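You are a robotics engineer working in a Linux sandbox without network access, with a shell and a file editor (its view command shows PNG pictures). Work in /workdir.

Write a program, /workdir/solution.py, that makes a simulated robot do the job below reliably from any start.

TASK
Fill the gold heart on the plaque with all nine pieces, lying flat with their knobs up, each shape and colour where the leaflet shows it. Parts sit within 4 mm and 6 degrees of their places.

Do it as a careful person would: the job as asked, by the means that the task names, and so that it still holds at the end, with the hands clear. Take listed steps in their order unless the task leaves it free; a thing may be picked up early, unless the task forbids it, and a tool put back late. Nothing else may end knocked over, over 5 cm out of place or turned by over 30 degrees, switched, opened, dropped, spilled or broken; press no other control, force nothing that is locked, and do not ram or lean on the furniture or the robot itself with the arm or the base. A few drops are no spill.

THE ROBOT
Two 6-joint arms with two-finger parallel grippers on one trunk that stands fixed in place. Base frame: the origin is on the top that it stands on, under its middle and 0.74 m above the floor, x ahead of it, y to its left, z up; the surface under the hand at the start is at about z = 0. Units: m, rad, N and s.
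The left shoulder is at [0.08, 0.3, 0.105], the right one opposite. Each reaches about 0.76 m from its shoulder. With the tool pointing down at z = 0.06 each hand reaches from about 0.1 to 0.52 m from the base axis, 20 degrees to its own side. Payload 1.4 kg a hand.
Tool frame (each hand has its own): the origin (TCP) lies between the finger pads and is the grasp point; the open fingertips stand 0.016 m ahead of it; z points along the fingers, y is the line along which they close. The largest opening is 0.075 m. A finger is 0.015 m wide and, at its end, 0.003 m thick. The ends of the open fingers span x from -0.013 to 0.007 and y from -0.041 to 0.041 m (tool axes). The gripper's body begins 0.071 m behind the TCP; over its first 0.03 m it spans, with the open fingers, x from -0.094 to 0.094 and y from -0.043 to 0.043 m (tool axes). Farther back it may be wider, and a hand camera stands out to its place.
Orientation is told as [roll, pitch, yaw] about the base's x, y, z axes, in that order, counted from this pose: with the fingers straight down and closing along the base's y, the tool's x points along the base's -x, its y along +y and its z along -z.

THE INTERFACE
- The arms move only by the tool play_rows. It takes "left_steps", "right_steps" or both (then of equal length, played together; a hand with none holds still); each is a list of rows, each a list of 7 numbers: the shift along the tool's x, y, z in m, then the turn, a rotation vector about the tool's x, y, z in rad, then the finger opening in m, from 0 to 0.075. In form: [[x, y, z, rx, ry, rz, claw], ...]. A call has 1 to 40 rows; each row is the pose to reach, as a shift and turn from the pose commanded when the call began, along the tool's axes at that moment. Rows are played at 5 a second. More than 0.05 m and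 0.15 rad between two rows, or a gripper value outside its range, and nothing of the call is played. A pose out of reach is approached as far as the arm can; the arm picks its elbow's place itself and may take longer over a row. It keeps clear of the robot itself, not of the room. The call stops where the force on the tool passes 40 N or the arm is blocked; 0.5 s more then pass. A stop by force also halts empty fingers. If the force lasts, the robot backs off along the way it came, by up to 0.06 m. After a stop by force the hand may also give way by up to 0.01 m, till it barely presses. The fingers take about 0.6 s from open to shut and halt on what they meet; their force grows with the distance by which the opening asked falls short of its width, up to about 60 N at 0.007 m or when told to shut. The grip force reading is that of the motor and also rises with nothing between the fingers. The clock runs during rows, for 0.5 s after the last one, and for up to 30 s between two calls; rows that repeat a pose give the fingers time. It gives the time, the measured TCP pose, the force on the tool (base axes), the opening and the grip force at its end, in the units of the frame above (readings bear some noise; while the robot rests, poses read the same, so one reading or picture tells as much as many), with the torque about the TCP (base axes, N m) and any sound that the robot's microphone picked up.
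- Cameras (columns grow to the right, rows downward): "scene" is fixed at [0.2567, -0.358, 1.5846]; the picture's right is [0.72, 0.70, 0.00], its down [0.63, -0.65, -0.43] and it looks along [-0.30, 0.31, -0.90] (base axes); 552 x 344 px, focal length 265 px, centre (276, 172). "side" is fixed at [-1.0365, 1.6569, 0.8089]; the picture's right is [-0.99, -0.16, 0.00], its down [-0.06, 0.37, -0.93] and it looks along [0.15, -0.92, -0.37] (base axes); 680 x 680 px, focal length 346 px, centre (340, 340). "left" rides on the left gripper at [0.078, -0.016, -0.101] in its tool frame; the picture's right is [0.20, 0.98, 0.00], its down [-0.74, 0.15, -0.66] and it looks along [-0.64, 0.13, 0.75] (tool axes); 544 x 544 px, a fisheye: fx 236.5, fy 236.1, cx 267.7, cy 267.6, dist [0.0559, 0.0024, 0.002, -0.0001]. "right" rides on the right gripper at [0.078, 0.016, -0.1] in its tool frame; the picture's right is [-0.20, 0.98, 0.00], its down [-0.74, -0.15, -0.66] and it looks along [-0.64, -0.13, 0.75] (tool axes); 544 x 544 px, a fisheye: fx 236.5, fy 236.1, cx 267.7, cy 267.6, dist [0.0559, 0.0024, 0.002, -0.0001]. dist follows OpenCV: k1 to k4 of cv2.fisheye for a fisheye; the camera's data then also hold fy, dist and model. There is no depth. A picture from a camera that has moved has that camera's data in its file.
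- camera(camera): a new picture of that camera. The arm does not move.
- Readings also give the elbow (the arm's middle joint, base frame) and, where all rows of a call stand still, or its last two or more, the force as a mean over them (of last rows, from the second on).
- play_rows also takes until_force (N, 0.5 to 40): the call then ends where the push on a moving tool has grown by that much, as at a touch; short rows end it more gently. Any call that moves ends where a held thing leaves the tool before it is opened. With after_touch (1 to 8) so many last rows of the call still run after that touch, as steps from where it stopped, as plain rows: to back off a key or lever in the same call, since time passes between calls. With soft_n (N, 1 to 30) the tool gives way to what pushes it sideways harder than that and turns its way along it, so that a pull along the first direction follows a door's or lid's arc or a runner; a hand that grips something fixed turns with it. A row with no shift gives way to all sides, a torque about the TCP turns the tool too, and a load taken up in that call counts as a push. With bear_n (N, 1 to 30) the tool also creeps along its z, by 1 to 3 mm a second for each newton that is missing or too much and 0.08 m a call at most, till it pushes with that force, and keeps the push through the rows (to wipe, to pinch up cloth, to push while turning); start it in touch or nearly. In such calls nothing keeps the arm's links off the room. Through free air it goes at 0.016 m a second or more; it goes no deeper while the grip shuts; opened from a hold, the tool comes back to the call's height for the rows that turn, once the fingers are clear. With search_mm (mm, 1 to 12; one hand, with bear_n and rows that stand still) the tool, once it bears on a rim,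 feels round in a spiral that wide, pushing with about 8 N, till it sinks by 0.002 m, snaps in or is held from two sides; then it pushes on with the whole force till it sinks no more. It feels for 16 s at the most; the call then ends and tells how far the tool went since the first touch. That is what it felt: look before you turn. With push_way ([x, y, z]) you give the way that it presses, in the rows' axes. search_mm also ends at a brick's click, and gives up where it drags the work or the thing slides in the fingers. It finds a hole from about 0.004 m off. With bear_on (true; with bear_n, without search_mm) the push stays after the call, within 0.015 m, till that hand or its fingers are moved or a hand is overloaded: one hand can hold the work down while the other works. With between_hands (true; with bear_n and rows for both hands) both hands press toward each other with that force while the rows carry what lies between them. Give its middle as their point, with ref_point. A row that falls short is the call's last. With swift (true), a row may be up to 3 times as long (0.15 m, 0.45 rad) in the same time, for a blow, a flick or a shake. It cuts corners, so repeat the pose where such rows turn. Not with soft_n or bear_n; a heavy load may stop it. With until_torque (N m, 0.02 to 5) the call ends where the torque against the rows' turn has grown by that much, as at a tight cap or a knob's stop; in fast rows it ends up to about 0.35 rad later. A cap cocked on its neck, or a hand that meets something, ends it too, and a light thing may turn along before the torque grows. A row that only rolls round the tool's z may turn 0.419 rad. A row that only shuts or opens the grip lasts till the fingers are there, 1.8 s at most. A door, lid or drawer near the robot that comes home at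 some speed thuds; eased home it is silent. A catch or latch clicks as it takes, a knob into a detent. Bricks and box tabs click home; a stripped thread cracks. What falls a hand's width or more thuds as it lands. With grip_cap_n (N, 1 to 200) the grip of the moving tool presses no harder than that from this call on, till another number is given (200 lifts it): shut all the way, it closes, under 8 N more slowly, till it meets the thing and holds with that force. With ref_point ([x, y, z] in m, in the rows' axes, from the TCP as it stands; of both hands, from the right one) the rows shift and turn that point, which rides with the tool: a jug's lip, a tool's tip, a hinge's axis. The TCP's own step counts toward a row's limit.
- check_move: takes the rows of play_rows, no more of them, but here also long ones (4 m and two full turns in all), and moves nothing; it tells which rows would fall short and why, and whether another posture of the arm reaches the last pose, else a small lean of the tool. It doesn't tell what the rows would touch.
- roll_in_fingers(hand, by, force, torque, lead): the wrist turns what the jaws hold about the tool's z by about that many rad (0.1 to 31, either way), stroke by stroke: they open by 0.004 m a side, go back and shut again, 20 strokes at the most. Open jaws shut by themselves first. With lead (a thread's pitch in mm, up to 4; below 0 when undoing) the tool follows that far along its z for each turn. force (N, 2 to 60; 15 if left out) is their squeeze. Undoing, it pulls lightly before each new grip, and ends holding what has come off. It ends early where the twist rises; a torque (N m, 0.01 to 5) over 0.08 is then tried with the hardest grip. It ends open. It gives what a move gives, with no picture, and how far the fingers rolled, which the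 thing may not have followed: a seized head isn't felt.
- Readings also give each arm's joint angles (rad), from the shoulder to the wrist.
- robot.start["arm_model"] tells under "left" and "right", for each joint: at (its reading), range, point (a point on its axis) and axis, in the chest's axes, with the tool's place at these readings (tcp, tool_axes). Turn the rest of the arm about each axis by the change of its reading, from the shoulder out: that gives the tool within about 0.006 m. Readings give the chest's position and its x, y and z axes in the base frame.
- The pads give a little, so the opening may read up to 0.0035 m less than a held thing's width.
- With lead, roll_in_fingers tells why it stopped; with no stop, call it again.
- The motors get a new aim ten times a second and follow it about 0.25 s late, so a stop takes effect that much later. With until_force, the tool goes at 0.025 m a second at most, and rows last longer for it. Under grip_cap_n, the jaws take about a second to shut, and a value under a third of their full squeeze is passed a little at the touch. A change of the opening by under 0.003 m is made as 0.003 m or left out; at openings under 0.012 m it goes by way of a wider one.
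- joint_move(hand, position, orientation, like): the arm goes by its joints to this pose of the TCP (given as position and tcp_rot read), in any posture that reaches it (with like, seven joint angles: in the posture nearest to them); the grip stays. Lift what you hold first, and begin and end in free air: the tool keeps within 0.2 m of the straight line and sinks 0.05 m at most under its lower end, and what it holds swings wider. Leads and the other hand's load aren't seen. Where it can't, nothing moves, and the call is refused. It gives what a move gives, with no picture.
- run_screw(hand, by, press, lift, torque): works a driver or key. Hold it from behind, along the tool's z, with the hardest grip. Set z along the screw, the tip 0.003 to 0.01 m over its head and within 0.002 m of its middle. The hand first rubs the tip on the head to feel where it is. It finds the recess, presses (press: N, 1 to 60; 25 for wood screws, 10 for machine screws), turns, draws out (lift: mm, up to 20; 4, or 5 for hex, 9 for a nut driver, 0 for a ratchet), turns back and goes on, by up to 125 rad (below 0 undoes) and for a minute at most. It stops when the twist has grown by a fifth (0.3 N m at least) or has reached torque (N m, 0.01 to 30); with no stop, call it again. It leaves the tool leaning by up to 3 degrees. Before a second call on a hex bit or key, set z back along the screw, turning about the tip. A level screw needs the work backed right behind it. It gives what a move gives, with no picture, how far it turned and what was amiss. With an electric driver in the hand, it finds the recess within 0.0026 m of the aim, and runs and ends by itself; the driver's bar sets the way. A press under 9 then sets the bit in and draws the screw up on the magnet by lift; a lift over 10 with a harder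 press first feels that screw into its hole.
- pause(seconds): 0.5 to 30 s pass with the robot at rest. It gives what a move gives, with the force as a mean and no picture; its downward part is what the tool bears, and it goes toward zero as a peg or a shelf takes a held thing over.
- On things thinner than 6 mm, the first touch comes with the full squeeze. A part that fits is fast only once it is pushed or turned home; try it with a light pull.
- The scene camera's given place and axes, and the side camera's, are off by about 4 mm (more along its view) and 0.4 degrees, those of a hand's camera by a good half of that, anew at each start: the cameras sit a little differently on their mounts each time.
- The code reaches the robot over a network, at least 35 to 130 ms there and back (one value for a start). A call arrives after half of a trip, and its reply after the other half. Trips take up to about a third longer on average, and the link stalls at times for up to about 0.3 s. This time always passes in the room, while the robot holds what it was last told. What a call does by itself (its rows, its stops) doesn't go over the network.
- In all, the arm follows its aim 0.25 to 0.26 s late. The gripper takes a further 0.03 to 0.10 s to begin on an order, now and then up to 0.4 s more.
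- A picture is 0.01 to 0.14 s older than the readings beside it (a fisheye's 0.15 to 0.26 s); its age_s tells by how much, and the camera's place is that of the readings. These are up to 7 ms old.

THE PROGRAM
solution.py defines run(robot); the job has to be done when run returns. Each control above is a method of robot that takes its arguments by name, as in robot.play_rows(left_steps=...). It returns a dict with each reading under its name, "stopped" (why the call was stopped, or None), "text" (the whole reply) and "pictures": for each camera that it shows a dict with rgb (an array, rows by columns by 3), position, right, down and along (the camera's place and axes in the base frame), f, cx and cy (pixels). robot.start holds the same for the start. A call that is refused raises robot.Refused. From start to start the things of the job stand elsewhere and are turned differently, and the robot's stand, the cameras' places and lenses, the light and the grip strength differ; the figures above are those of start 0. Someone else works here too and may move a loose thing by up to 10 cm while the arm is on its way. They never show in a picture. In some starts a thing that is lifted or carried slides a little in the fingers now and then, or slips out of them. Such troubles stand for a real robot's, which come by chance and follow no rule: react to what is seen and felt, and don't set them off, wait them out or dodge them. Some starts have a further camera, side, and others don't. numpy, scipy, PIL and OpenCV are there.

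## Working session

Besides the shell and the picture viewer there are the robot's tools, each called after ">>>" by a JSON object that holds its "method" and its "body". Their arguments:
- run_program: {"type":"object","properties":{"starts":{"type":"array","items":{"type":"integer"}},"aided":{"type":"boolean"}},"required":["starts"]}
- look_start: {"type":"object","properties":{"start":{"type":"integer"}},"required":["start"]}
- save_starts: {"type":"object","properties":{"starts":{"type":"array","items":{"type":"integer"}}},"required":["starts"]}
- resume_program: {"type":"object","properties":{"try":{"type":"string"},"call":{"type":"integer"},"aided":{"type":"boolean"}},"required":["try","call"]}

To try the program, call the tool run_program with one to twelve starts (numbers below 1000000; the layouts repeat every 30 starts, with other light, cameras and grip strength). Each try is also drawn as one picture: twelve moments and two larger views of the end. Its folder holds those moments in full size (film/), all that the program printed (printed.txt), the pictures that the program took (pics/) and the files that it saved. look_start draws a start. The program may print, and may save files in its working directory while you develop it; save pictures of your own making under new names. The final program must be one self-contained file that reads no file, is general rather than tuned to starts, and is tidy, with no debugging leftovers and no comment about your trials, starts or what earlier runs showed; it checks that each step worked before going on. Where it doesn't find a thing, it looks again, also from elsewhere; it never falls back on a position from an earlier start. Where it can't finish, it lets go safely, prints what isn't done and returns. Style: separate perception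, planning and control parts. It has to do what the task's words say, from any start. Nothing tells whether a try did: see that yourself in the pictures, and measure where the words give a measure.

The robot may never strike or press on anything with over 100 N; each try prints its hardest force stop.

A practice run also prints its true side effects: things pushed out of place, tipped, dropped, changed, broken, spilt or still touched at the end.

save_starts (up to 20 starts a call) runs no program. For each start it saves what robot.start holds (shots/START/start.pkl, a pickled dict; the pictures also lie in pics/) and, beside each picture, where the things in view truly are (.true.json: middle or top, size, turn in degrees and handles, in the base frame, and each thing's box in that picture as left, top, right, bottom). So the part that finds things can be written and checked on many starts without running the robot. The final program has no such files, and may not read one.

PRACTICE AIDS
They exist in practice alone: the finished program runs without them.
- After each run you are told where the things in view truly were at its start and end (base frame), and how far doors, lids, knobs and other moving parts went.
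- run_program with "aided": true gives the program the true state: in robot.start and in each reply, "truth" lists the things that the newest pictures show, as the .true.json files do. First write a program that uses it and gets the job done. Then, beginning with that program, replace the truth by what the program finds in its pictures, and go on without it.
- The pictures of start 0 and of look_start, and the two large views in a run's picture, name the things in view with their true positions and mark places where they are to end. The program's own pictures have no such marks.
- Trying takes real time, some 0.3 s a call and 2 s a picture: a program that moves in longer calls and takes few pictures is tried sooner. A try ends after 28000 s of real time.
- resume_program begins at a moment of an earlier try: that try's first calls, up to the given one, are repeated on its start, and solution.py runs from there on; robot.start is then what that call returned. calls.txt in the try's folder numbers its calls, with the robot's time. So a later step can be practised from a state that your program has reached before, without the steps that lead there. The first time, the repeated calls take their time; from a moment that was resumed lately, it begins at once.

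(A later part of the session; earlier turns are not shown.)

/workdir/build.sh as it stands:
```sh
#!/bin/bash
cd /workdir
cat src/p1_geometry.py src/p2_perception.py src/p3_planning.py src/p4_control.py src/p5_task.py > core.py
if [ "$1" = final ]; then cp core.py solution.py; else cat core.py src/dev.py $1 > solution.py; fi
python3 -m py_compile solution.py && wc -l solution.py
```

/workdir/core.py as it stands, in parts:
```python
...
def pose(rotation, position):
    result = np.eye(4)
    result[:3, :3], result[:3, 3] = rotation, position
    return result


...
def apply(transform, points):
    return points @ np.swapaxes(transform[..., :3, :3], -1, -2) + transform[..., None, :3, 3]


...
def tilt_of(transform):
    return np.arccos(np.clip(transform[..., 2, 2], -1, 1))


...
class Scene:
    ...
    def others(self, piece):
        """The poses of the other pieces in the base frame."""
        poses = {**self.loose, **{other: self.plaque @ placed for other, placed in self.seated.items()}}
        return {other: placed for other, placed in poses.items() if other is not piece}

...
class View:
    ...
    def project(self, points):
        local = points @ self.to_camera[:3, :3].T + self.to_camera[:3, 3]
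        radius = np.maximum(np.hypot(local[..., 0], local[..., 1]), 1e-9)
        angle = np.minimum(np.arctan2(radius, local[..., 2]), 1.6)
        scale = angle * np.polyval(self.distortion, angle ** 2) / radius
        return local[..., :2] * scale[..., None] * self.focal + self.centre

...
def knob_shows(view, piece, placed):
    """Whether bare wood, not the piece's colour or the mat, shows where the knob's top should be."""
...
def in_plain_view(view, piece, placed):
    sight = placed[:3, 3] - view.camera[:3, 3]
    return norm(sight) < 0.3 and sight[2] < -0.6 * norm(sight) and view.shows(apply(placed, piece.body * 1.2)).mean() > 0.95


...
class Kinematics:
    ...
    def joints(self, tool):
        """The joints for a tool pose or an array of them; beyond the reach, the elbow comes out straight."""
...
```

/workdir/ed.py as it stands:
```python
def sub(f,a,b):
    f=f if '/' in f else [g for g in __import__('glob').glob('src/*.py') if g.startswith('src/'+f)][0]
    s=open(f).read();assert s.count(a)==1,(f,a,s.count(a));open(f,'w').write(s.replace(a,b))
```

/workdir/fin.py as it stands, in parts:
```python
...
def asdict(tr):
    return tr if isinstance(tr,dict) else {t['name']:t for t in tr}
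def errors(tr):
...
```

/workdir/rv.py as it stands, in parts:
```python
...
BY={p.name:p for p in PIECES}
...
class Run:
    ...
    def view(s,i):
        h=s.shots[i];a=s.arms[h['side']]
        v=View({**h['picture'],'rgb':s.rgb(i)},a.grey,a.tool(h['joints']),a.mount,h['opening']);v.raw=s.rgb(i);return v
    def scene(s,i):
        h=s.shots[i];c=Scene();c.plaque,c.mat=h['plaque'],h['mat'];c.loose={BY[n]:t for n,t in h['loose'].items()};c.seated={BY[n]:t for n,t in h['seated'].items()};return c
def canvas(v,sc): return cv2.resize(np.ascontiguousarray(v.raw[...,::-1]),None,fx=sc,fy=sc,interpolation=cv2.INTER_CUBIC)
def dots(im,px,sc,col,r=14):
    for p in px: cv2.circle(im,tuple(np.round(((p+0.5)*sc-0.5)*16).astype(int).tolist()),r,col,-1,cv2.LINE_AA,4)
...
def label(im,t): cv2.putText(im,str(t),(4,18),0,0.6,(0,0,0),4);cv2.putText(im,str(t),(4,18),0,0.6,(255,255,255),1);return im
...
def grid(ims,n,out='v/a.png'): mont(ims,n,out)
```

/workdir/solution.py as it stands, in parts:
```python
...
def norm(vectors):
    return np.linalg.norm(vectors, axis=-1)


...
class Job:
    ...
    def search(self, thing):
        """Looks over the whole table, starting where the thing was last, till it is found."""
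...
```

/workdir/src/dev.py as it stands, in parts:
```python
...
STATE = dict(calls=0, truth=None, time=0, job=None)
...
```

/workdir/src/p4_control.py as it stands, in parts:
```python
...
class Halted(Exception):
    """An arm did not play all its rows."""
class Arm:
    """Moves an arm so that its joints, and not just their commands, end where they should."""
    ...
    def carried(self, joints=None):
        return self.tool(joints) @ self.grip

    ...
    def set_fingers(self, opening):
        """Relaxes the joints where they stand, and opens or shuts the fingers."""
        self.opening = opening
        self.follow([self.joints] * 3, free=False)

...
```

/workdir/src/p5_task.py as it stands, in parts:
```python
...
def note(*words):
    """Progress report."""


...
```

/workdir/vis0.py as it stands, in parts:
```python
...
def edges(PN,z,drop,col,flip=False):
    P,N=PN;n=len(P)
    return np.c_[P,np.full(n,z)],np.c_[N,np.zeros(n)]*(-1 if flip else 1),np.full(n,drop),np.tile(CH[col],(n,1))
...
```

>>> {"method": "run_program", "body": {"starts": [34,48,43,1,6,8,9,11,12,14,15,19], "aided": true}}

```text
start 34: the program ran to its end; ended at 539 s after 268 calls; force stops 0; side effects: none; picture: runs/017_start34/film.png
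truly, at the start (base frame, m): heart plaque middle [0.289, 0.044, 0.019], turned -90.0 degrees; teal square piece middle [0.193, 0.347, 0.021], turned -35.0 degrees; orange long piece middle [0.311, -0.303, 0.021], turned -140.0 degrees; purple slanted piece middle [0.418, 0.363, 0.021], turned -146.0 degrees; yellow triangle piece middle [0.238, -0.166, 0.021], turned -104.0 degrees; red quarter piece middle [0.454, -0.155, 0.021], turned -136.0 degrees; pink quarter piece middle [0.162, 0.228, 0.021], turned -14.0 degrees; blue quarter piece middle [0.454, 0.127, 0.021], turned -137.0 degrees; green wedge piece middle [0.429, 0.262, 0.021], turned 79.0 degrees; pink wedge piece middle [0.463, 0.022, 0.021], turned -61.0 degrees; heart mosaic project board middle [0.334, 0.044, 0.005], turned -90.0 degrees; heart mosaic leaflet middle [0.623, 0.105, 0.133], turned -91.0 degrees; cardboard base middle [0.206, 0.533, 0.005], turned 99.0 degrees
truly, at the end (base frame, m): heart plaque middle [0.289, 0.044, 0.019], turned -90.0 degrees; teal square piece middle [0.247, 0.044, 0.034], turned 180.0 degrees; orange long piece middle [0.297, 0.011, 0.034], turned -90.0 degrees; purple slanted piece middle [0.297, 0.061, 0.034], turned 90.0 degrees; yellow triangle piece middle [0.281, 0.094, 0.034], turned -90.0 degrees; red quarter piece middle [0.338, 0.078, 0.034], turned -91.0 degrees; pink quarter piece middle [0.314, 0.101, 0.034], turned -90.0 degrees; blue quarter piece middle [0.314, -0.015, 0.034], turned -93.0 degrees; green wedge piece middle [0.34, -0.008, 0.034], turned -90.0 degrees; pink wedge piece middle [0.339, 0.029, 0.034], turned -90.0 degrees; cardboard base middle [0.206, 0.533, 0.005], turned 99.0 degrees; heart mosaic project board middle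 [0.334, 0.044, 0.005], turned -90.0 degrees; heart mosaic leaflet middle [0.623, 0.105, 0.133], turned -91.0 degrees
[28 p13 84s] SETBACK the teal square needs another grasp
[164 p61 346s] SETBACK the red quarter needs another grasp
All nine pieces lie in the heart.

start 48: the program ran to its end; ended at 576 s after 285 calls; force stops 0; side effects: none; picture: runs/017_start48/film.png
truly, at the start (base frame, m): heart plaque middle [0.289, -0.006, 0.019], turned -90.0 degrees; teal square piece middle [0.175, 0.261, 0.021], turned -7.0 degrees; orange long piece middle [0.3, -0.294, 0.021], turned 105.0 degrees; purple slanted piece middle [0.384, 0.336, 0.021], turned -25.0 degrees; red quarter piece middle [0.445, -0.116, 0.021], turned 177.0 degrees; pink quarter piece middle [0.182, 0.167, 0.021], turned -38.0 degrees; blue quarter piece middle [0.33, 0.186, 0.021], turned -115.0 degrees; green wedge piece middle [0.44, 0.022, 0.021], turned -24.0 degrees; pink wedge piece middle [0.347, -0.206, 0.021], turned -6.0 degrees; cardboard base middle [0.284, 0.497, 0.005], turned 86.0 degrees; heart mosaic project board middle [0.334, -0.006, 0.005], turned -90.0 degrees; heart mosaic leaflet middle [0.624, -0.012, 0.133], turned -89.0 degrees
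truly, at the end (base frame, m): heart plaque middle [0.289, -0.006, 0.019], turned -90.0 degrees; teal square piece middle [0.247, -0.006, 0.034], turned 0.0 degrees; orange long piece middle [0.297, -0.039, 0.034], turned -90.0 degrees; purple slanted piece middle [0.297, 0.011, 0.034], turned -90.0 degrees; yellow triangle piece middle [0.28, 0.044, 0.034], turned -90.0 degrees; red quarter piece middle [0.339, 0.029, 0.034], turned -90.0 degrees; pink quarter piece middle [0.314, 0.051, 0.034], turned -89.0 degrees; blue quarter piece middle [0.314, -0.065, 0.034], turned -93.0 degrees; green wedge piece middle [0.339, -0.058, 0.034], turned -90.0 degrees; pink wedge piece middle [0.339, -0.021, 0.034], turned -90.0 degrees; cardboard base middle [0.284, 0.497, 0.005], turned 86.0 degrees; heart mosaic project board middle [0.334, -0.006, 0.005], turned -90.0 degrees
[133 p50 272s] SETBACK the pink quarter is not where it was
All nine pieces lie in the heart.

start 43: the program ran to its end; ended at 567 s after 269 calls; force stops 0; side effects: none; picture: runs/017_start43/film.png
truly, at the start (base frame, m): heart plaque middle [0.339, -0.056, 0.019], turned -90.0 degrees; teal square piece middle [0.21, 0.18, 0.02], turned 91.0 degrees; orange long piece middle [0.366, -0.425, 0.021], turned -3.0 degrees; purple slanted piece middle [0.498, 0.212, 0.021], turned -83.0 degrees; yellow triangle piece middle [0.222, -0.235, 0.021], turned -49.0 degrees; red quarter piece middle [0.39, -0.238, 0.021], turned -60.0 degrees; pink quarter piece middle [0.295, 0.167, 0.021], turned 164.0 degrees; blue quarter piece middle [0.42, 0.139, 0.021], turned 74.0 degrees; green wedge piece middle [0.494, 0.032, 0.021], turned 90.0 degrees; pink wedge piece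 middle [0.493, -0.045, 0.021], turned -51.0 degrees; cardboard base middle [0.306, 0.433, 0.005], turned 77.0 degrees; heart mosaic project board middle [0.384, -0.056, 0.005], turned -90.0 degrees; heart mosaic leaflet middle [0.676, -0.08, 0.133], turned -90.0 degrees
truly, at the end (base frame, m): heart plaque middle [0.339, -0.056, 0.019], turned -90.0 degrees; teal square piece middle [0.297, -0.056, 0.034], turned -180.0 degrees; orange long piece middle [0.347, -0.089, 0.034], turned -90.0 degrees; purple slanted piece middle [0.347, -0.039, 0.034], turned -90.0 degrees; yellow triangle piece middle [0.33, -0.006, 0.034], turned -90.0 degrees; red quarter piece middle [0.389, -0.021, 0.034], turned -90.0 degrees; pink quarter piece middle [0.364, 0.001, 0.034], turned -89.0 degrees; blue quarter piece middle [0.364, -0.113, 0.034], turned -90.0 degrees; green wedge piece middle [0.391, -0.105, 0.034], turned -90.0 degrees; pink wedge piece middle [0.389, -0.071, 0.034], turned -90.0 degrees; cardboard base middle [0.306, 0.433, 0.005], turned 77.0 degrees; heart mosaic project board middle [0.384, -0.056, 0.005], turned -90.0 degrees; red tape gun middle [0.401, 0.738, 0.029], turned 10.0 degrees
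All nine pieces lie in the heart.

start 1: the program ran to its end; ended at 534 s after 266 calls; force stops 0; side effects: none; picture: runs/017_start1/film.png
truly, at the start (base frame, m): heart plaque middle [0.341, 0.092, 0.019], turned -90.0 degrees; teal square piece middle [0.218, 0.32, 0.021], turned -48.0 degrees; orange long piece middle [0.36, -0.246, 0.021], turned -35.0 degrees; purple slanted piece middle [0.494, 0.418, 0.021], turned -147.0 degrees; yellow triangle piece middle [0.282, -0.124, 0.021], turned 29.0 degrees; red quarter piece middle [0.517, 0.022, 0.021], turned 62.0 degrees; pink quarter piece middle [0.312, 0.275, 0.021], turned -160.0 degrees; blue quarter piece middle [0.507, 0.119, 0.021], turned -52.0 degrees; green wedge piece middle [0.532, 0.204, 0.021], turned -11.0 degrees; pink wedge piece middle [0.387, -0.103, 0.021], turned 15.0 degrees; heart mosaic project board middle [0.386, 0.092, 0.005], turned -90.0 degrees; cardboard base middle [0.32, 0.581, 0.005], turned 91.0 degrees; heart mosaic leaflet middle [0.671, 0.116, 0.133], turned -90.0 degrees; keepsake album project board middle [0.372, 0.094, -0.136], turned -90.0 degrees; green paper tube middle [0.372, -0.206, -0.244], turned -90.0 degrees; purple paper tube middle [0.372, -0.096, -0.244], turned -90.0 degrees
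truly, at the end (base frame, m): heart plaque middle [0.341, 0.092, 0.019], turned -90.0 degrees; teal square piece middle [0.299, 0.092, 0.034], turned -180.0 degrees; orange long piece middle [0.35, 0.058, 0.034], turned -90.0 degrees; purple slanted piece middle [0.35, 0.109, 0.034], turned 90.0 degrees; yellow triangle piece middle [0.333, 0.142, 0.034], turned -90.0 degrees; red quarter piece middle [0.391, 0.126, 0.034], turned -91.0 degrees; pink quarter piece middle [0.366, 0.149, 0.034], turned -90.0 degrees; blue quarter piece middle [0.367, 0.034, 0.034], turned -91.0 degrees; green wedge piece middle [0.391, 0.04, 0.034], turned -91.0 degrees; pink wedge piece middle [0.392, 0.077, 0.034], turned -89.0 degrees; cardboard base middle [0.32, 0.581, 0.005], turned 91.0 degrees; heart mosaic project board middle [0.386, 0.092, 0.005], turned -90.0 degrees; keepsake album project board middle [0.372, 0.094, -0.136], turned -90.0 degrees; heart mosaic leaflet middle [0.671, 0.116, 0.133], turned -90.0 degrees
All nine pieces lie in the heart.

start 6: the program ran to its end; ended at 558 s after 272 calls; force stops 0; side effects: none; picture: runs/017_start6/film.png
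truly, at the start (base frame, m): heart plaque middle [0.339, -0.006, 0.019], turned -90.0 degrees; teal square piece middle [0.23, 0.312, 0.021], turned 154.0 degrees; orange long piece middle [0.438, -0.293, 0.021], turned 172.0 degrees; purple slanted piece middle [0.481, 0.266, 0.021], turned 105.0 degrees; yellow triangle piece middle [0.267, -0.243, 0.021], turned 142.0 degrees; red quarter piece middle [0.497, -0.138, 0.021], turned -100.0 degrees; pink quarter piece middle [0.222, 0.188, 0.021], turned 90.0 degrees; blue quarter piece middle [0.494, 0.099, 0.021], turned -1.0 degrees; green wedge piece middle [0.422, 0.19, 0.021], turned 65.0 degrees; pink wedge piece middle [0.527, -0.009, 0.021], turned -71.0 degrees; cardboard base middle [0.345, 0.475, 0.005], turned 85.0 degrees; heart mosaic project board middle [0.384, -0.006, 0.005], turned -90.0 degrees; heart mosaic leaflet middle [0.675, 0.061, 0.133], turned -90.0 degrees
truly, at the end (base frame, m): heart plaque middle [0.339, -0.006, 0.019], turned -90.0 degrees; teal square piece middle [0.297, -0.006, 0.034], turned 0.0 degrees; orange long piece middle [0.348, -0.039, 0.034], turned -89.0 degrees; purple slanted piece middle [0.348, 0.011, 0.034], turned 91.0 degrees; yellow triangle piece middle [0.33, 0.044, 0.034], turned -89.0 degrees; red quarter piece middle [0.389, 0.028, 0.034], turned -90.0 degrees; pink quarter piece middle [0.364, 0.052, 0.034], turned -89.0 degrees; blue quarter piece middle [0.365, -0.065, 0.034], turned -92.0 degrees; green wedge piece middle [0.389, -0.058, 0.034], turned -91.0 degrees; pink wedge piece middle [0.389, -0.021, 0.034], turned -90.0 degrees; cardboard base middle [0.345, 0.475, 0.005], turned 85.0 degrees; heart mosaic project board middle [0.384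, -0.006, 0.005], turned -90.0 degrees
All nine pieces lie in the heart.

start 8: the program ran to its end; ended at 551 s after 281 calls; force stops 0; side effects: none; picture: runs/017_start8/film.png
truly, at the start (base frame, m): heart plaque middle [0.339, 0.094, 0.019], turned -90.0 degrees; teal square piece middle [0.326, 0.487, 0.018], turned -53.0 degrees; orange long piece middle [0.35, -0.281, 0.021], turned -118.0 degrees; purple slanted piece middle [0.449, 0.439, 0.021], turned -76.0 degrees; yellow triangle piece middle [0.324, -0.072, 0.021], turned -10.0 degrees; red quarter piece middle [0.521, 0.028, 0.021], turned -3.0 degrees; pink quarter piece middle [0.28, 0.296, 0.021], turned -7.0 degrees; blue quarter piece middle [0.464, 0.307, 0.021], turned 81.0 degrees; green wedge piece middle [0.5, 0.108, 0.021], turned -24.0 degrees; pink wedge piece middle [0.44, -0.089, 0.021], turned 76.0 degrees; heart mosaic project board middle [0.384, 0.094, 0.005], turned -90.0 degrees; keepsake album project board middle [0.372, 0.094, -0.136], turned -90.0 degrees; heart mosaic leaflet middle [0.671, 0.081, 0.133], turned -90.0 degrees; cardboard base middle [0.304, 0.611, 0.005], turned 97.0 degrees; green paper tube middle [0.372, -0.206, -0.244], turned -90.0 degrees; purple paper tube middle [0.372, -0.096, -0.244], turned -90.0 degrees
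truly, at the end (base frame, m): heart plaque middle [0.339, 0.094, 0.019], turned -90.0 degrees; teal square piece middle [0.297, 0.094, 0.034], turned 180.0 degrees; orange long piece middle [0.347, 0.061, 0.034], turned -90.0 degrees; purple slanted piece middle [0.348, 0.111, 0.034], turned -89.0 degrees; yellow triangle piece middle [0.33, 0.144, 0.034], turned -90.0 degrees; red quarter piece middle [0.389, 0.128, 0.034], turned -89.0 degrees; pink quarter piece middle [0.364, 0.151, 0.034], turned -89.0 degrees; blue quarter piece middle [0.364, 0.036, 0.034], turned -90.0 degrees; green wedge piece middle [0.39, 0.042, 0.034], turned -90.0 degrees; pink wedge piece middle [0.389, 0.079, 0.034], turned -90.0 degrees; cardboard base middle [0.304, 0.611, 0.005], turned 97.0 degrees; heart mosaic project board middle [0.384, 0.094, 0.005], turned -90.0 degrees; keepsake album project board middle [0.372, 0.094, -0.136], turned -90.0 degrees
[253 p92 500s] SETBACK the green wedge needs another grasp
All nine pieces lie in the heart.

start 9: the program ran to its end; ended at 568 s after 275 calls; force stops 0; side effects: none; picture: runs/017_start9/film.png
truly, at the start (base frame, m): heart plaque middle [0.339, -0.006, 0.019], turned -90.0 degrees; teal square piece middle [0.265, 0.386, 0.018], turned -29.0 degrees; orange long piece middle [0.419, -0.371, 0.021], turned -122.0 degrees; purple slanted piece middle [0.405, 0.33, 0.021], turned -5.0 degrees; yellow triangle piece middle [0.219, -0.196, 0.021], turned 76.0 degrees; red quarter piece middle [0.51, -0.059, 0.021], turned 126.0 degrees; pink quarter piece middle [0.281, 0.19, 0.021], turned -83.0 degrees; blue quarter piece middle [0.529, 0.129, 0.021], turned -175.0 degrees; green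 wedge piece middle [0.433, 0.196, 0.021], turned -81.0 degrees; pink wedge piece middle [0.392, -0.211, 0.021], turned -141.0 degrees; cardboard base middle [0.398, 0.502, 0.005], turned 91.0 degrees; heart mosaic project board middle [0.384, -0.006, 0.005], turned -90.0 degrees; heart mosaic leaflet middle [0.673, -0.019, 0.133], turned -91.0 degrees
truly, at the end (base frame, m): heart plaque middle [0.339, -0.006, 0.019], turned -90.0 degrees; teal square piece middle [0.297, -0.006, 0.034], turned -90.0 degrees; orange long piece middle [0.347, -0.039, 0.034], turned -90.0 degrees; purple slanted piece middle [0.347, 0.011, 0.034], turned -90.0 degrees; yellow triangle piece middle [0.331, 0.045, 0.034], turned -90.0 degrees; red quarter piece middle [0.388, 0.029, 0.034], turned -89.0 degrees; pink quarter piece middle [0.365, 0.053, 0.034], turned -89.0 degrees; blue quarter piece middle [0.365, -0.064, 0.034], turned -90.0 degrees; green wedge piece middle [0.389, -0.058, 0.034], turned -90.0 degrees; pink wedge piece middle [0.389, -0.021, 0.034], turned -90.0 degrees; cardboard base middle [0.398, 0.502, 0.005], turned 91.0 degrees; heart mosaic project board middle [0.384, -0.006, 0.005], turned -90.0 degrees
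[200 p72 430s] NOT SEATED 0
All nine pieces lie in the heart.

start 11: the program ran to its end; ended at 528 s after 254 calls; force stops 0; side effects: none; picture: runs/017_start11/film.png
truly, at the start (base frame, m): heart plaque middle [0.289, 0.044, 0.019], turned -90.0 degrees; teal square piece middle [0.238, 0.413, 0.021], turned 160.0 degrees; orange long piece middle [0.457, -0.185, 0.021], turned 167.0 degrees; purple slanted piece middle [0.412, 0.345, 0.021], turned -17.0 degrees; yellow triangle piece middle [0.209, -0.194, 0.021], turned -103.0 degrees; red quarter piece middle [0.335, -0.169, 0.021], turned -85.0 degrees; pink quarter piece middle [0.186, 0.224, 0.021], turned -158.0 degrees; blue quarter piece middle [0.452, -0.023, 0.021], turned 25.0 degrees; green wedge piece middle [0.318, 0.218, 0.021], turned 41.0 degrees; pink wedge piece middle [0.48, 0.103, 0.021], turned 15.0 degrees; heart mosaic project board middle [0.334, 0.044, 0.005], turned -90.0 degrees; heart mosaic leaflet middle [0.624, 0.049, 0.133], turned -92.0 degrees; cardboard base middle [0.207, 0.546, 0.005], turned 91.0 degrees
truly, at the end (base frame, m): heart plaque middle [0.289, 0.044, 0.019], turned -90.0 degrees; teal square piece middle [0.247, 0.044, 0.034], turned 90.0 degrees; orange long piece middle [0.297, 0.011, 0.034], turned -90.0 degrees; purple slanted piece middle [0.298, 0.061, 0.034], turned -90.0 degrees; yellow triangle piece middle [0.28, 0.094, 0.034], turned -90.0 degrees; red quarter piece middle [0.339, 0.079, 0.034], turned -90.0 degrees; pink quarter piece middle [0.314, 0.101, 0.034], turned -89.0 degrees; blue quarter piece middle [0.314, -0.014, 0.034], turned -90.0 degrees; green wedge piece middle [0.339, -0.008,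 0.034], turned -90.0 degrees; pink wedge piece middle [0.339, 0.029, 0.034], turned -90.0 degrees; cardboard base middle [0.207, 0.546, 0.005], turned 91.0 degrees; heart mosaic project board middle [0.334, 0.044, 0.005], turned -90.0 degrees
All nine pieces lie in the heart.

start 12: the program ran to its end; ended at 538 s after 267 calls; force stops 0; side effects: none; picture: runs/017_start12/film.png
truly, at the start (base frame, m): heart plaque middle [0.339, 0.044, 0.019], turned -90.0 degrees; teal square piece middle [0.251, 0.378, 0.021], turned 96.0 degrees; orange long piece middle [0.441, -0.276, 0.021], turned -149.0 degrees; purple slanted piece middle [0.475, 0.352, 0.021], turned -75.0 degrees; yellow triangle piece middle [0.264, -0.19, 0.021], turned -166.0 degrees; red quarter piece middle [0.39, -0.138, 0.021], turned -60.0 degrees; pink quarter piece middle [0.233, 0.206, 0.021], turned -19.0 degrees; blue quarter piece middle [0.432, 0.223, 0.021], turned 154.0 degrees; green wedge piece middle [0.509, -0.007, 0.021], turned -143.0 degrees; pink wedge piece middle [0.525, -0.167, 0.021], turned 122.0 degrees; cardboard base middle [0.42, 0.515, 0.005], turned 89.0 degrees; heart mosaic project board middle [0.384, 0.044, 0.005], turned -90.0 degrees; heart mosaic leaflet middle [0.671, 0.024, 0.133], turned -90.0 degrees
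truly, at the end (base frame, m): heart plaque middle [0.339, 0.044, 0.019], turned -90.0 degrees; teal square piece middle [0.297, 0.044, 0.034], turned 0.0 degrees; orange long piece middle [0.348, 0.011, 0.034], turned -89.0 degrees; purple slanted piece middle [0.348, 0.061, 0.034], turned -89.0 degrees; yellow triangle piece middle [0.33, 0.094, 0.034], turned -89.0 degrees; red quarter piece middle [0.389, 0.079, 0.034], turned -90.0 degrees; pink quarter piece middle [0.364, 0.102, 0.034], turned -88.0 degrees; blue quarter piece middle [0.364, -0.013, 0.034], turned -90.0 degrees; green wedge piece middle [0.39, -0.004, 0.034], turned -90.0 degrees; pink wedge piece middle [0.389, 0.029, 0.034], turned -90.0 degrees; cardboard base middle [0.42, 0.515, 0.005], turned 89.0 degrees; heart mosaic project board middle [0.384, 0.044, 0.005], turned -90.0 degrees
All nine pieces lie in the heart.

start 14: the program ran to its end; ended at 586 s after 291 calls; force stops 0; side effects: none; picture: runs/017_start14/film.png
truly, at the start (base frame, m): heart plaque middle [0.339, -0.006, 0.019], turned -90.0 degrees; teal square piece middle [0.291, 0.38, 0.02], turned 67.0 degrees; orange long piece middle [0.509, -0.292, 0.021], turned -101.0 degrees; purple slanted piece middle [0.473, 0.31, 0.021], turned -80.0 degrees; yellow triangle piece middle [0.252, -0.17, 0.021], turned -30.0 degrees; red quarter piece middle [0.421, -0.168, 0.021], turned -120.0 degrees; pink quarter piece middle [0.254, 0.164, 0.021], turned -106.0 degrees; blue quarter piece middle [0.501, 0.094, 0.021], turned -154.0 degrees; green wedge piece middle [0.505, 0.181, 0.021], turned 69.0 degrees; pink wedge piece middle [0.5, -0.135, 0.021], turned 35.0 degrees; cardboard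 base middle [0.32, 0.484, 0.005], turned 109.0 degrees; heart mosaic project board middle [0.384, -0.006, 0.005], turned -90.0 degrees; heart mosaic leaflet middle [0.669, -0.006, 0.133], turned -90.0 degrees
truly, at the end (base frame, m): heart plaque middle [0.339, -0.006, 0.019], turned -90.0 degrees; teal square piece middle [0.297, -0.006, 0.034], turned -90.0 degrees; orange long piece middle [0.347, -0.039, 0.034], turned -90.0 degrees; purple slanted piece middle [0.348, 0.011, 0.034], turned -90.0 degrees; yellow triangle piece middle [0.33, 0.044, 0.034], turned -90.0 degrees; red quarter piece middle [0.389, 0.029, 0.034], turned -88.0 degrees; pink quarter piece middle [0.364, 0.052, 0.034], turned -88.0 degrees; blue quarter piece middle [0.364, -0.065, 0.034], turned -93.0 degrees; green wedge piece middle [0.39, -0.058, 0.034], turned -90.0 degrees; pink wedge piece middle [0.39, -0.022, 0.034], turned -89.0 degrees; cardboard base middle [0.32, 0.484, 0.005], turned 109.0 degrees; heart mosaic project board middle [0.384, -0.006, 0.005], turned -90.0 degrees
[233 p81 462s] SETBACK the pink wedge needs another grasp
[236 p82 472s] SETBACK the pink wedge needs another grasp
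All nine pieces lie in the heart.

start 15: the program ran to its end; ended at 559 s after 277 calls; force stops 0; side effects: none; picture: runs/017_start15/film.png
truly, at the start (base frame, m): heart plaque middle [0.337, 0.085, 0.019], turned -89.0 degrees; teal square piece middle [0.271, 0.391, 0.021], turned -156.0 degrees; orange long piece middle [0.417, -0.22, 0.021], turned -18.0 degrees; purple slanted piece middle [0.431, 0.419, 0.021], turned -172.0 degrees; yellow triangle piece middle [0.269, -0.149, 0.021], turned 123.0 degrees; red quarter piece middle [0.516, -0.014, 0.021], turned 96.0 degrees; pink quarter piece middle [0.269, 0.264, 0.021], turned 97.0 degrees; blue quarter piece middle [0.481, 0.275, 0.021], turned -39.0 degrees; green wedge piece middle [0.37, 0.296, 0.021], turned 49.0 degrees; pink wedge piece middle [0.425, -0.118, 0.021], turned -6.0 degrees; heart mosaic project board middle [0.382, 0.086, 0.005], turned -89.0 degrees; heart mosaic leaflet middle [0.669, 0.094, 0.133], turned -90.0 degrees; cardboard base middle [0.264, 0.597, 0.005], turned 80.0 degrees; desk caddy project board middle [0.372, 0.094, -0.28], turned -90.0 degrees
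truly, at the end (base frame, m): heart plaque middle [0.337, 0.085, 0.019], turned -89.0 degrees; teal square piece middle [0.295, 0.085, 0.034], turned 91.0 degrees; orange long piece middle [0.345, 0.052, 0.034], turned -89.0 degrees; purple slanted piece middle [0.345, 0.103, 0.034], turned 91.0 degrees; yellow triangle piece middle [0.327, 0.136, 0.034], turned -89.0 degrees; red quarter piece middle [0.385, 0.12, 0.034], turned -90.0 degrees; pink quarter piece middle [0.361, 0.143, 0.034], turned -90.0 degrees; blue quarter piece middle [0.363, 0.027, 0.034], turned -90.0 degrees; green wedge piece middle [0.388, 0.034, 0.034], turned -89.0 degrees; pink wedge piece middle [0.387, 0.071, 0.034], turned -89.0 degrees; cardboard base middle [0.264, 0.597, 0.005], turned 80.0 degrees; heart mosaic project board middle [0.382, 0.086, 0.005], turned -89.0 degrees
All nine pieces lie in the heart.

start 19: the program ran to its end; ended at 522 s after 254 calls; force stops 0; side effects: none; picture: runs/017_start19/film.png
truly, at the start (base frame, m): heart plaque middle [0.339, 0.044, 0.019], turned -90.0 degrees; teal square piece middle [0.32, 0.274, 0.021], turned -166.0 degrees; orange long piece middle [0.45, -0.231, 0.021], turned -97.0 degrees; purple slanted piece middle [0.432, 0.402, 0.021], turned 48.0 degrees; yellow triangle piece middle [0.243, -0.211, 0.021], turned -26.0 degrees; red quarter piece middle [0.401, -0.115, 0.021], turned 113.0 degrees; pink quarter piece middle [0.215, 0.208, 0.021], turned 113.0 degrees; blue quarter piece middle [0.459, 0.235, 0.021], turned -119.0 degrees; green wedge piece middle [0.532, 0.105, 0.021], turned -69.0 degrees; pink wedge piece middle [0.51, -0.086, 0.021], turned -30.0 degrees; heart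 mosaic project board middle [0.384, 0.044, 0.005], turned -90.0 degrees; cardboard base middle [0.423, 0.547, 0.005], turned 104.0 degrees; heart mosaic leaflet middle [0.669, 0.044, 0.133], turned -90.0 degrees
truly, at the end (base frame, m): heart plaque middle [0.339, 0.044, 0.019], turned -90.0 degrees; teal square piece middle [0.297, 0.044, 0.034], turned -180.0 degrees; orange long piece middle [0.347, 0.011, 0.034], turned -90.0 degrees; purple slanted piece middle [0.348, 0.061, 0.034], turned -90.0 degrees; yellow triangle piece middle [0.331, 0.094, 0.034], turned -90.0 degrees; red quarter piece middle [0.389, 0.079, 0.034], turned -90.0 degrees; pink quarter piece middle [0.364, 0.102, 0.034], turned -89.0 degrees; blue quarter piece middle [0.365, -0.015, 0.034], turned -92.0 degrees; green wedge piece middle [0.39, -0.008, 0.034], turned -90.0 degrees; pink wedge piece middle [0.39, 0.029, 0.034], turned -90.0 degrees; cardboard base middle [0.423, 0.547, 0.005], turned 104.0 degrees; heart mosaic project board middle [0.384, 0.044, 0.005], turned -90.0 degrees
[151 p57 323s] SETBACK the red quarter needs another grasp
All nine pieces lie in the heart.
```

```bash
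cd /workdir; cp -r src src_v5; cp solution.py solution_v5_dev.py; cat > q.py <<'E'
import pickle,glob,re,sys
from fin import *
for d in sorted(glob.glob(f'runs/{sys.argv[1]}*')):
    L=pickle.load(open(d+'/log.pkl','rb'));E=errors(L['shots'][-1]['truth'])
    last={}
    for l in open(d+'/notes.txt'):
        m=re.search(r'flat (\D+) (\S+) (\S+) \[(.*)\] (\S+)',l)
        if m: v=np.array(m.group(4).split(),float);last[m.group(1)]=(norm(v[:2]),float(m.group(2)))
    print(d[5:],len(E),'mid',np.array([norm(v[3]) for v in E.values()]),'yaw',max(abs(round(v[1])) for v in E.values()),'tilt',max(v[2] for v in E.values()),'| seen',np.array([v[0] for v in last.values()]),'minq',min(v[1] for v in last.values()))
E
python3 q.py 017; for s in 34 48 8 14 19; do echo $s; grep -B2 SETBACK runs/017_start$s/notes.txt | cut -c1-150; done; grep -B8 "NOT SEATED" runs/017_start9/notes.txt | cut -c1-150
```

```text
017_start1 9 mid [0.9 0.7 0.9 1.2 2.1 0.9 0.8 2.  1.5] yaw 1 tilt 0 | seen [1.  1.3 1.2 1.5 2.1 0.4 1.3 2.3 1.6] minq 0.9
017_start11 9 mid [0.9 1.9 0.9 2.1 2.1 1.4 1.8 2.3 1.5] yaw 1 tilt 0 | seen [1.  1.3 1.  2.1 2.2 1.7 1.3 1.7 1.5] minq 0.84
017_start12 9 mid [0.9 1.1 0.9 2.1 1.8 1.4 2.1 2.3 2.8] yaw 2 tilt 0 | seen [0.9 1.1 1.3 1.6 1.8 1.7 1.6 2.2 2.5] minq 0.84
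017_start14 9 mid [0.9 1.9 0.9 2.1 1.8 1.4 2.1 1.  1.2] yaw 3 tilt 0 | seen [1.1 1.6 1.1 1.6 1.8 1.7 1.8 1.3 1. ] minq 0.91
017_start15 9 mid [1.2 2.4 1.8 2.  1.9 2.3 1.9 2.5 1.4] yaw 1 tilt 0 | seen [1.2 1.5 1.5 1.9 1.4 1.8 0.5 2.  1. ] minq 0.86
017_start19 9 mid [0.9 1.9 0.9 1.2 1.8 1.4 1.3 2.  1.2] yaw 2 tilt 0 | seen [0.9 1.4 1.1 1.1 1.6 1.3 1.6 1.4 1.7] minq 0.85
017_start34 9 mid [0.9 1.9 1.9 1.2 2.1 1.9 2.1 2.3 1.2] yaw 3 tilt 0 | seen [1.2 1.5 1.4 1.6 2.1 1.9 1.7 2.  1.5] minq 0.84
017_start43 9 mid [0.9 1.9 1.9 2.1 2.1 1.4 2.1 2.3 2.1] yaw 1 tilt 0 | seen [1.  1.5 1.4 2.  2.8 1.3 1.8 1.6 2. ] minq 0.8
017_start48 9 mid [0.9 1.9 1.9 2.1 2.1 1.4 2.1 2.3 1.5] yaw 3 tilt 0 | seen [1.  1.4 1.4 1.6 2.1 1.1 1.1 2.1 1.8] minq 0.91
017_start6 9 mid [0.9 1.1 0.9 2.1 1.8 0.9 1.3 2.3 1.5] yaw 2 tilt 0 | seen [1.  1.4 1.2 1.5 2.3 1.9 1.  1.9 1.3] minq 0.92
017_start8 9 mid [0.9 1.9 0.9 2.1 2.1 0.9 1.8 2.3 1.2] yaw 1 tilt 0 | seen [1.1 1.2 0.3 1.6 2.  1.2 1.  1.8 1.6] minq 0.85
017_start9 9 mid [0.9 1.9 1.9 0.9 1.3 2.2 0.8 2.3 1.5] yaw 1 tilt 0 | seen [1.  1.5 1.7 0.8 1.3 2.  0.7 2.2 1.6] minq 0.83
34
[25 p12 45s] ===== teal square left spot None cost 0.39
[28 p13 84s] pick change [ -26.7  -50.1   -0.2    0.     0.  -392.5] 1.0 1.0
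[28 p13 84s] SETBACK the teal square needs another grasp
--
[161 p60 337s] ===== red quarter right spot None cost 1.76
[164 p61 346s] pick change [ 18.4  -8.2  15.2  88.5  44.1 -53.9] 1.0 0.96
[164 p61 346s] SETBACK the red quarter needs another grasp
48
[131 p49 269s]       flat yellow triangle 0.93 0.79 [ -0.6   0.3   0.6 -16.6  21.8   2.5] 1.04
[131 p49 269s] ===== pink quarter right spot None cost 2.75
[133 p50 272s] SETBACK the pink quarter is not where it was
8
[251 p91 497s] ===== green wedge left spot None cost 2.15
[253 p92 500s] pick change [ 22.9 -69.1  -2.4   0.    0.  230.6] 0.95 0.85
[253 p92 500s] SETBACK the green wedge needs another grasp
14
[231 p80 456s] ===== pink wedge left spot None cost 7.04
[233 p81 462s] pick change [-161.3 -101.8 -120.  -218.  -842.  1390.8] 0.72 0.68
[233 p81 462s] SETBACK the pink wedge needs another grasp
[233 p81 462s] ===== pink wedge right spot None cost 1.67
[236 p82 472s] pick change [    2.3    -5.     12.2    -1.5   503.2 -2459.8] 0.98 0.89
[236 p82 472s] SETBACK the pink wedge needs another grasp
19
[148 p56 312s] ===== red quarter right spot None cost 4.99
[151 p57 323s] pick change [-89.8  26.2  -0.9   0.    0.  -49.4] 0.99 0.82
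[151 p57 323s] SETBACK the red quarter needs another grasp
[194 p70 419s]    crossing [0.4 0.2 0.1 6.1 1.6 1.4] above 3.4
[195 p71 419s]       held 0.98 0.74 False False False
[195 p71 419s]    crossing [-0.4 -0.6  0.   3.5  1.   2. ] above 4.56
[196 p71 421s] dipped [ -6.   -1.2   5.9   1.3 169.4   2.6]
[197 p71 423s] dipped [ -6.   -2.5   0.5  -9.8 162.9   2.7]
[198 p71 426s] pushed [ -0.1  -0.4   4.6  -0.9 178.5   3.9]
[199 p71 430s] levelled [ 0.4  0.8  6.   5.6 19.5 -1.6]
[200 p72 430s] down [ 2.3 -1.8  7.  21.9 -4.3 -3.8] 7.79
[200 p72 430s] NOT SEATED 0
```

```bash
cd /workdir; cat > q.py <<'E'
from rv import *
from fin import asdict
ims=[]
for name,pn,end in (('017_start14','pink wedge',83),('017_start48','pink quarter',52)):
    r=Run(name);last=None
    for i,h in enumerate(r.shots[:end]):
        T=h['loose'].get(pn)
        if T is not None and (last is None or norm(T[:3,3]-last[:3,3])>0.015 or abs(tilt_of(T)-tilt_of(last))>0.1):
            t=[x for n,x in asdict(r.shots[i-1]['truth']).items() if n.startswith(pn)]
            print(name,i-1,r.shots[i-1]['side'],T[:3,3]*1e3,round(tilt_of(T),2),t and t[0]['centre'])
            if last is not None or name.endswith('48'):
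                v=r.view(i-1);im=canvas(v,1);dots(im,v.project(apply(T,BY[pn].edges.points)),1,(0,255,0),10);ims.append(label(im,f'{name[-2:]} {i-1}'))
        if T is not None: last=T
r=Run('017_start48');ims.append(label(canvas(r.view(49),1),'48 49'))
grid(ims,3)
E
python3 q.py
```

```text
017_start14 11 right [ 510.6 -130.2   10.3] 0.0 [0.5, -0.135, 0.021]
017_start14 68 left [387.7  54.1  26.7] 0.43 [0.5, -0.135, 0.021]
017_start14 80 left [ 511.6 -131.8   -2.8] 0.38 [0.5, -0.135, 0.021]
017_start14 81 right [ 510.9 -131.4   10.6] 0.0 [0.5, -0.135, 0.021]
017_start48 11 right [180.4 164.8  14.9] 0.0 [0.182, 0.167, 0.021]
017_start48 40 right [ 356.7 -204.7   -1.7] 0.43 [0.182, 0.167, 0.021]
```

View /workdir/v/a.png

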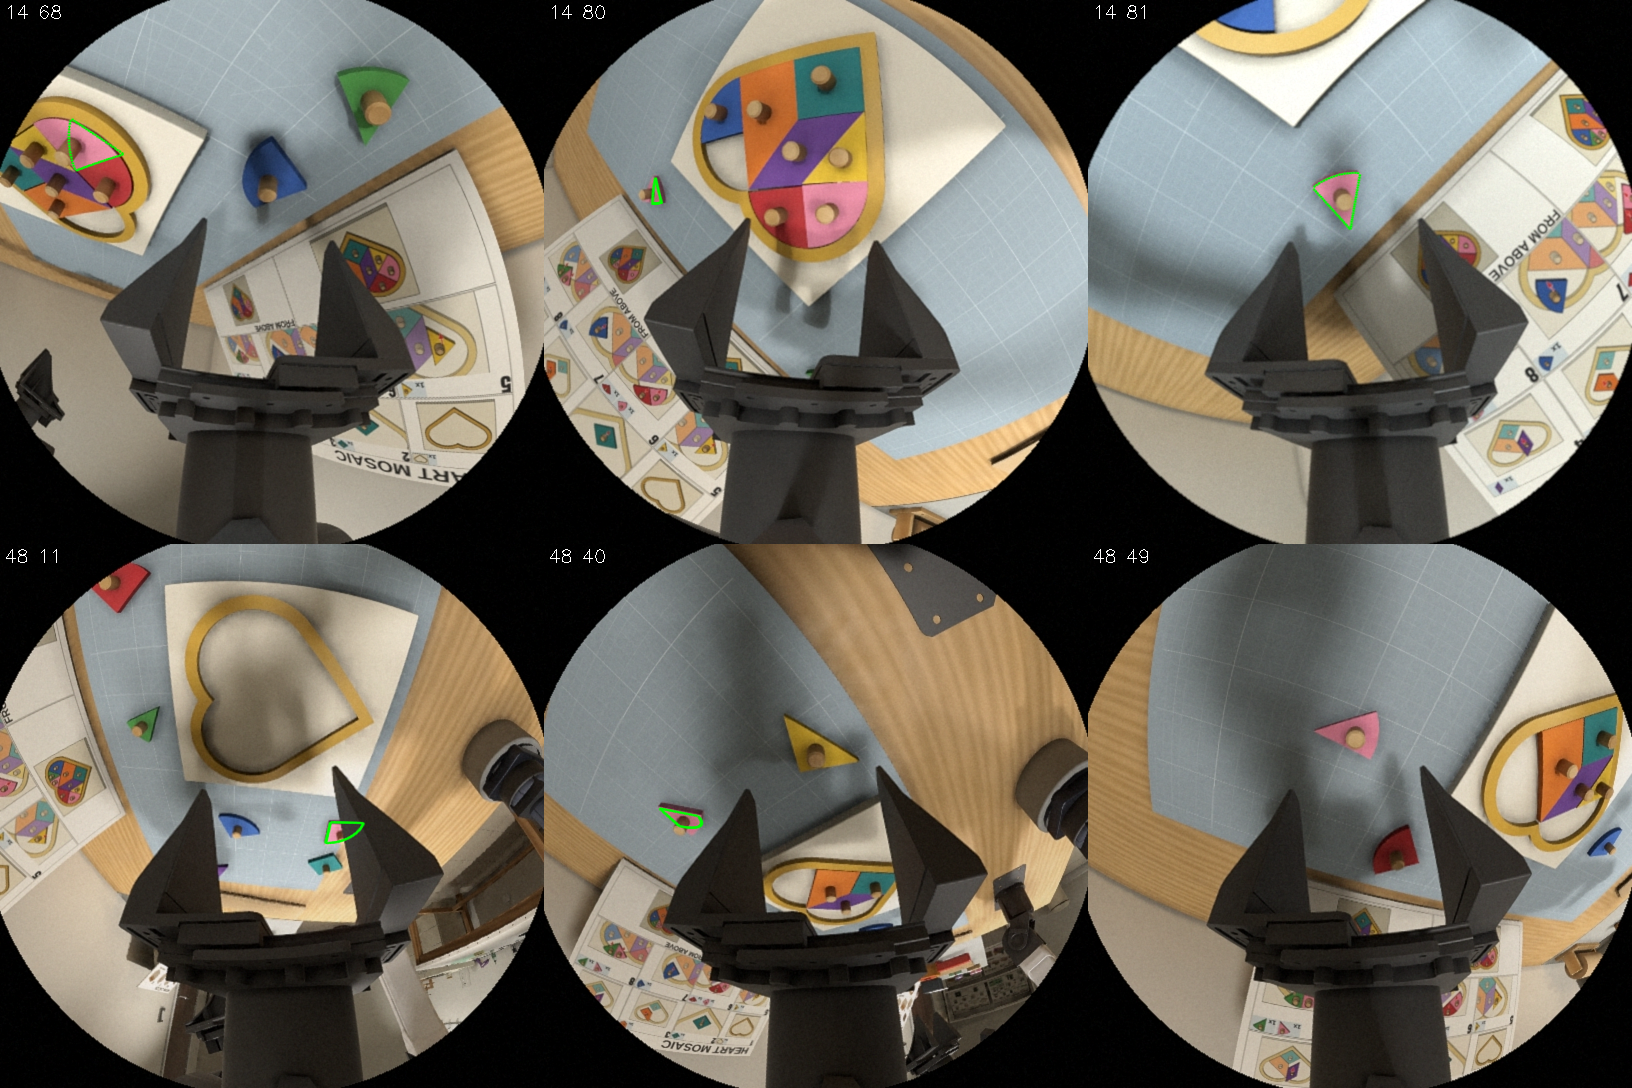

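```bash
cd /workdir; grep -l -i "left the tool\|slipped" runs/*/printed.txt runs/*/notes.txt runs/*/calls.txt 2>/dev/null; grep -h -i "left the tool\|slipped" runs/*/printed.txt | cut -c1-200 | head; ls runs | tr '\n' ' '; echo; python3 - <<'E'
import re,glob
import numpy as np
for f in sorted(glob.glob('runs/017_*/notes.txt')):
    cur='';prev=''
    for l in open(f):
        if '=====' in l: cur=l.split('=====')[1][:16]
        m=re.search(r'held (\S+) (\S+) (\S+) \[(.*)\] (\S+)',l)
        if m:
            k,s,q=map(float,m.groups()[:3])
            if q>k+0.15 and not(prev.count('grasp miss')): print(f[5:16],cur,l.strip())
        prev=l
E
```

```text
runs/012_start10/printed.txt
[293 p113 528s] SETBACK left arm: stopped in row 6 (left hand): the held thing left the tool; the commanded pose is now the measured one
003_start21 004_start1 005_start24 006_start14 006_start24 006_start28 007_start24 008_start14 008_start24 009_start24 010_start24 011_start28 012_start10 012_start2 012_start28 013_start0 013_start17 013_start2 013_start28 014_start33 014_start34 014_start35 014_start37 014_start40 014_start43 014_start46 014_start48 014_start52 014_start56 014_start57 014_start59 015_start0 016_start0 017_start1 017_start11 017_start12 017_start14 017_start15 017_start19 017_start34 017_start43 017_start48 017_start6 017_start8 017_start9 
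017_start34  red quarter rig [173 p65 362s]       held 0.8 0.58 0.98 [ -0.5  -0.1  -0.4  -0.4  -4.3 -10.9] 0.47
017_start43  yellow triangle [111 p43 248s]       held 0.48 0.26 0.98 [ 0.3  0.8 -0.1 -0.9 -1.7 -1.3] 0.9
017_start48  teal square lef [37 p17 100s]       held 0.8 0.6 0.99 [  0.2  -0.6   1.1 -31.8 -22.7  -0.6] 0.47
017_start6/  orange long pie [68 p27 163s]       held 0.8 0.62 0.96 [-0.5 -0.1 -0.5  3.4  2.2 -5.4] 0.46
017_start6/  orange long pie [72 p28 169s]       held 0.79 0.61 0.96 [-0.6 -0.1 -0.5  3.4  2.1 -6.9] 0.49
017_start6/  pink quarter le [145 p53 311s]       held 0.51 0.36 0.98 [ -0.7   0.1   0.6   3.6  18.1 -47.1] 0.92
017_start8/  pink quarter le [139 p52 285s]       held 0.55 0.4 0.92 [ -0.3  -1.9   1.9 -11.4   5.9  20.8] 1.34
017_start8/  pink quarter le [143 p54 290s]       held 0.61 0.46 0.92 [  0.4   1.8  -2.2  11.3  -8.9 -14.8] 1.19
017_start8/  pink quarter le [145 p55 293s]       held 0.58 0.44 0.87 [  0.3   1.7  -2.1   9.7  -7.3 -11.3] 1.12
017_start9/  yellow triangle [113 p43 247s]       held 0.5 0.36 0.86 [  0.5   0.2   0.5  22.  -49.2 -20.4] 0.69
```

```bash
cd /workdir; python3 - <<'E'
from ed import sub
sub('p2','''        return [fit for fit in fine if fit.quality > 0.62 and fit.seen > share and -0.012 < fit.pose[2, 3] < 0.05
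                and knob_shows(view, piece, fit.pose)]
''','''        return [fit for fit in fine if fit.quality > (0.9 if on_namesake(fit.pose) else 0.62) and fit.seen > share
                and -0.012 < fit.pose[2, 3] < 0.05 and knob_shows(view, piece, fit.pose)]

    def on_namesake(placed):
        return any(other.colour == piece.colour and norm(theirs[:2, 3] - placed[:2, 3]) < 0.035
                   for other, theirs in scene.others(piece).items())
''')
sub('p2','''            if fit and (near or not known or in_plain_view(view, piece, fit.pose)):''','''            if fit and (near or not known or fit.quality > 0.85 and in_plain_view(view, piece, fit.pose)):''')
E
cat > src/x_drop.py <<'E'


DROPPED = set()
_follow2 = Arm.follow


def follow2(self, path, free=True):
    rng = STATE.setdefault('rng', np.random.default_rng(int(abs(self.joints.sum()) * 1e6)))
    if self.piece and free and len(path) > 6 and self.piece not in DROPPED and self.opening == 0 and rng.random() < 0.22:
        DROPPED.add(self.piece)
        _follow2(self, path[:rng.integers(len(path) // 2, len(path))], free)
        note('STOPPED inject', self.piece.name, self.carried()[:3, 3] * 1e3)
        self.set_fingers(0.02)
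        self.set_fingers(0.0)
        raise Halted('injected slip')
    _follow2(self, path, free)


Arm.follow = follow2
E
./build.sh src/x_drop.py
```

```text
1724 solution.py
```

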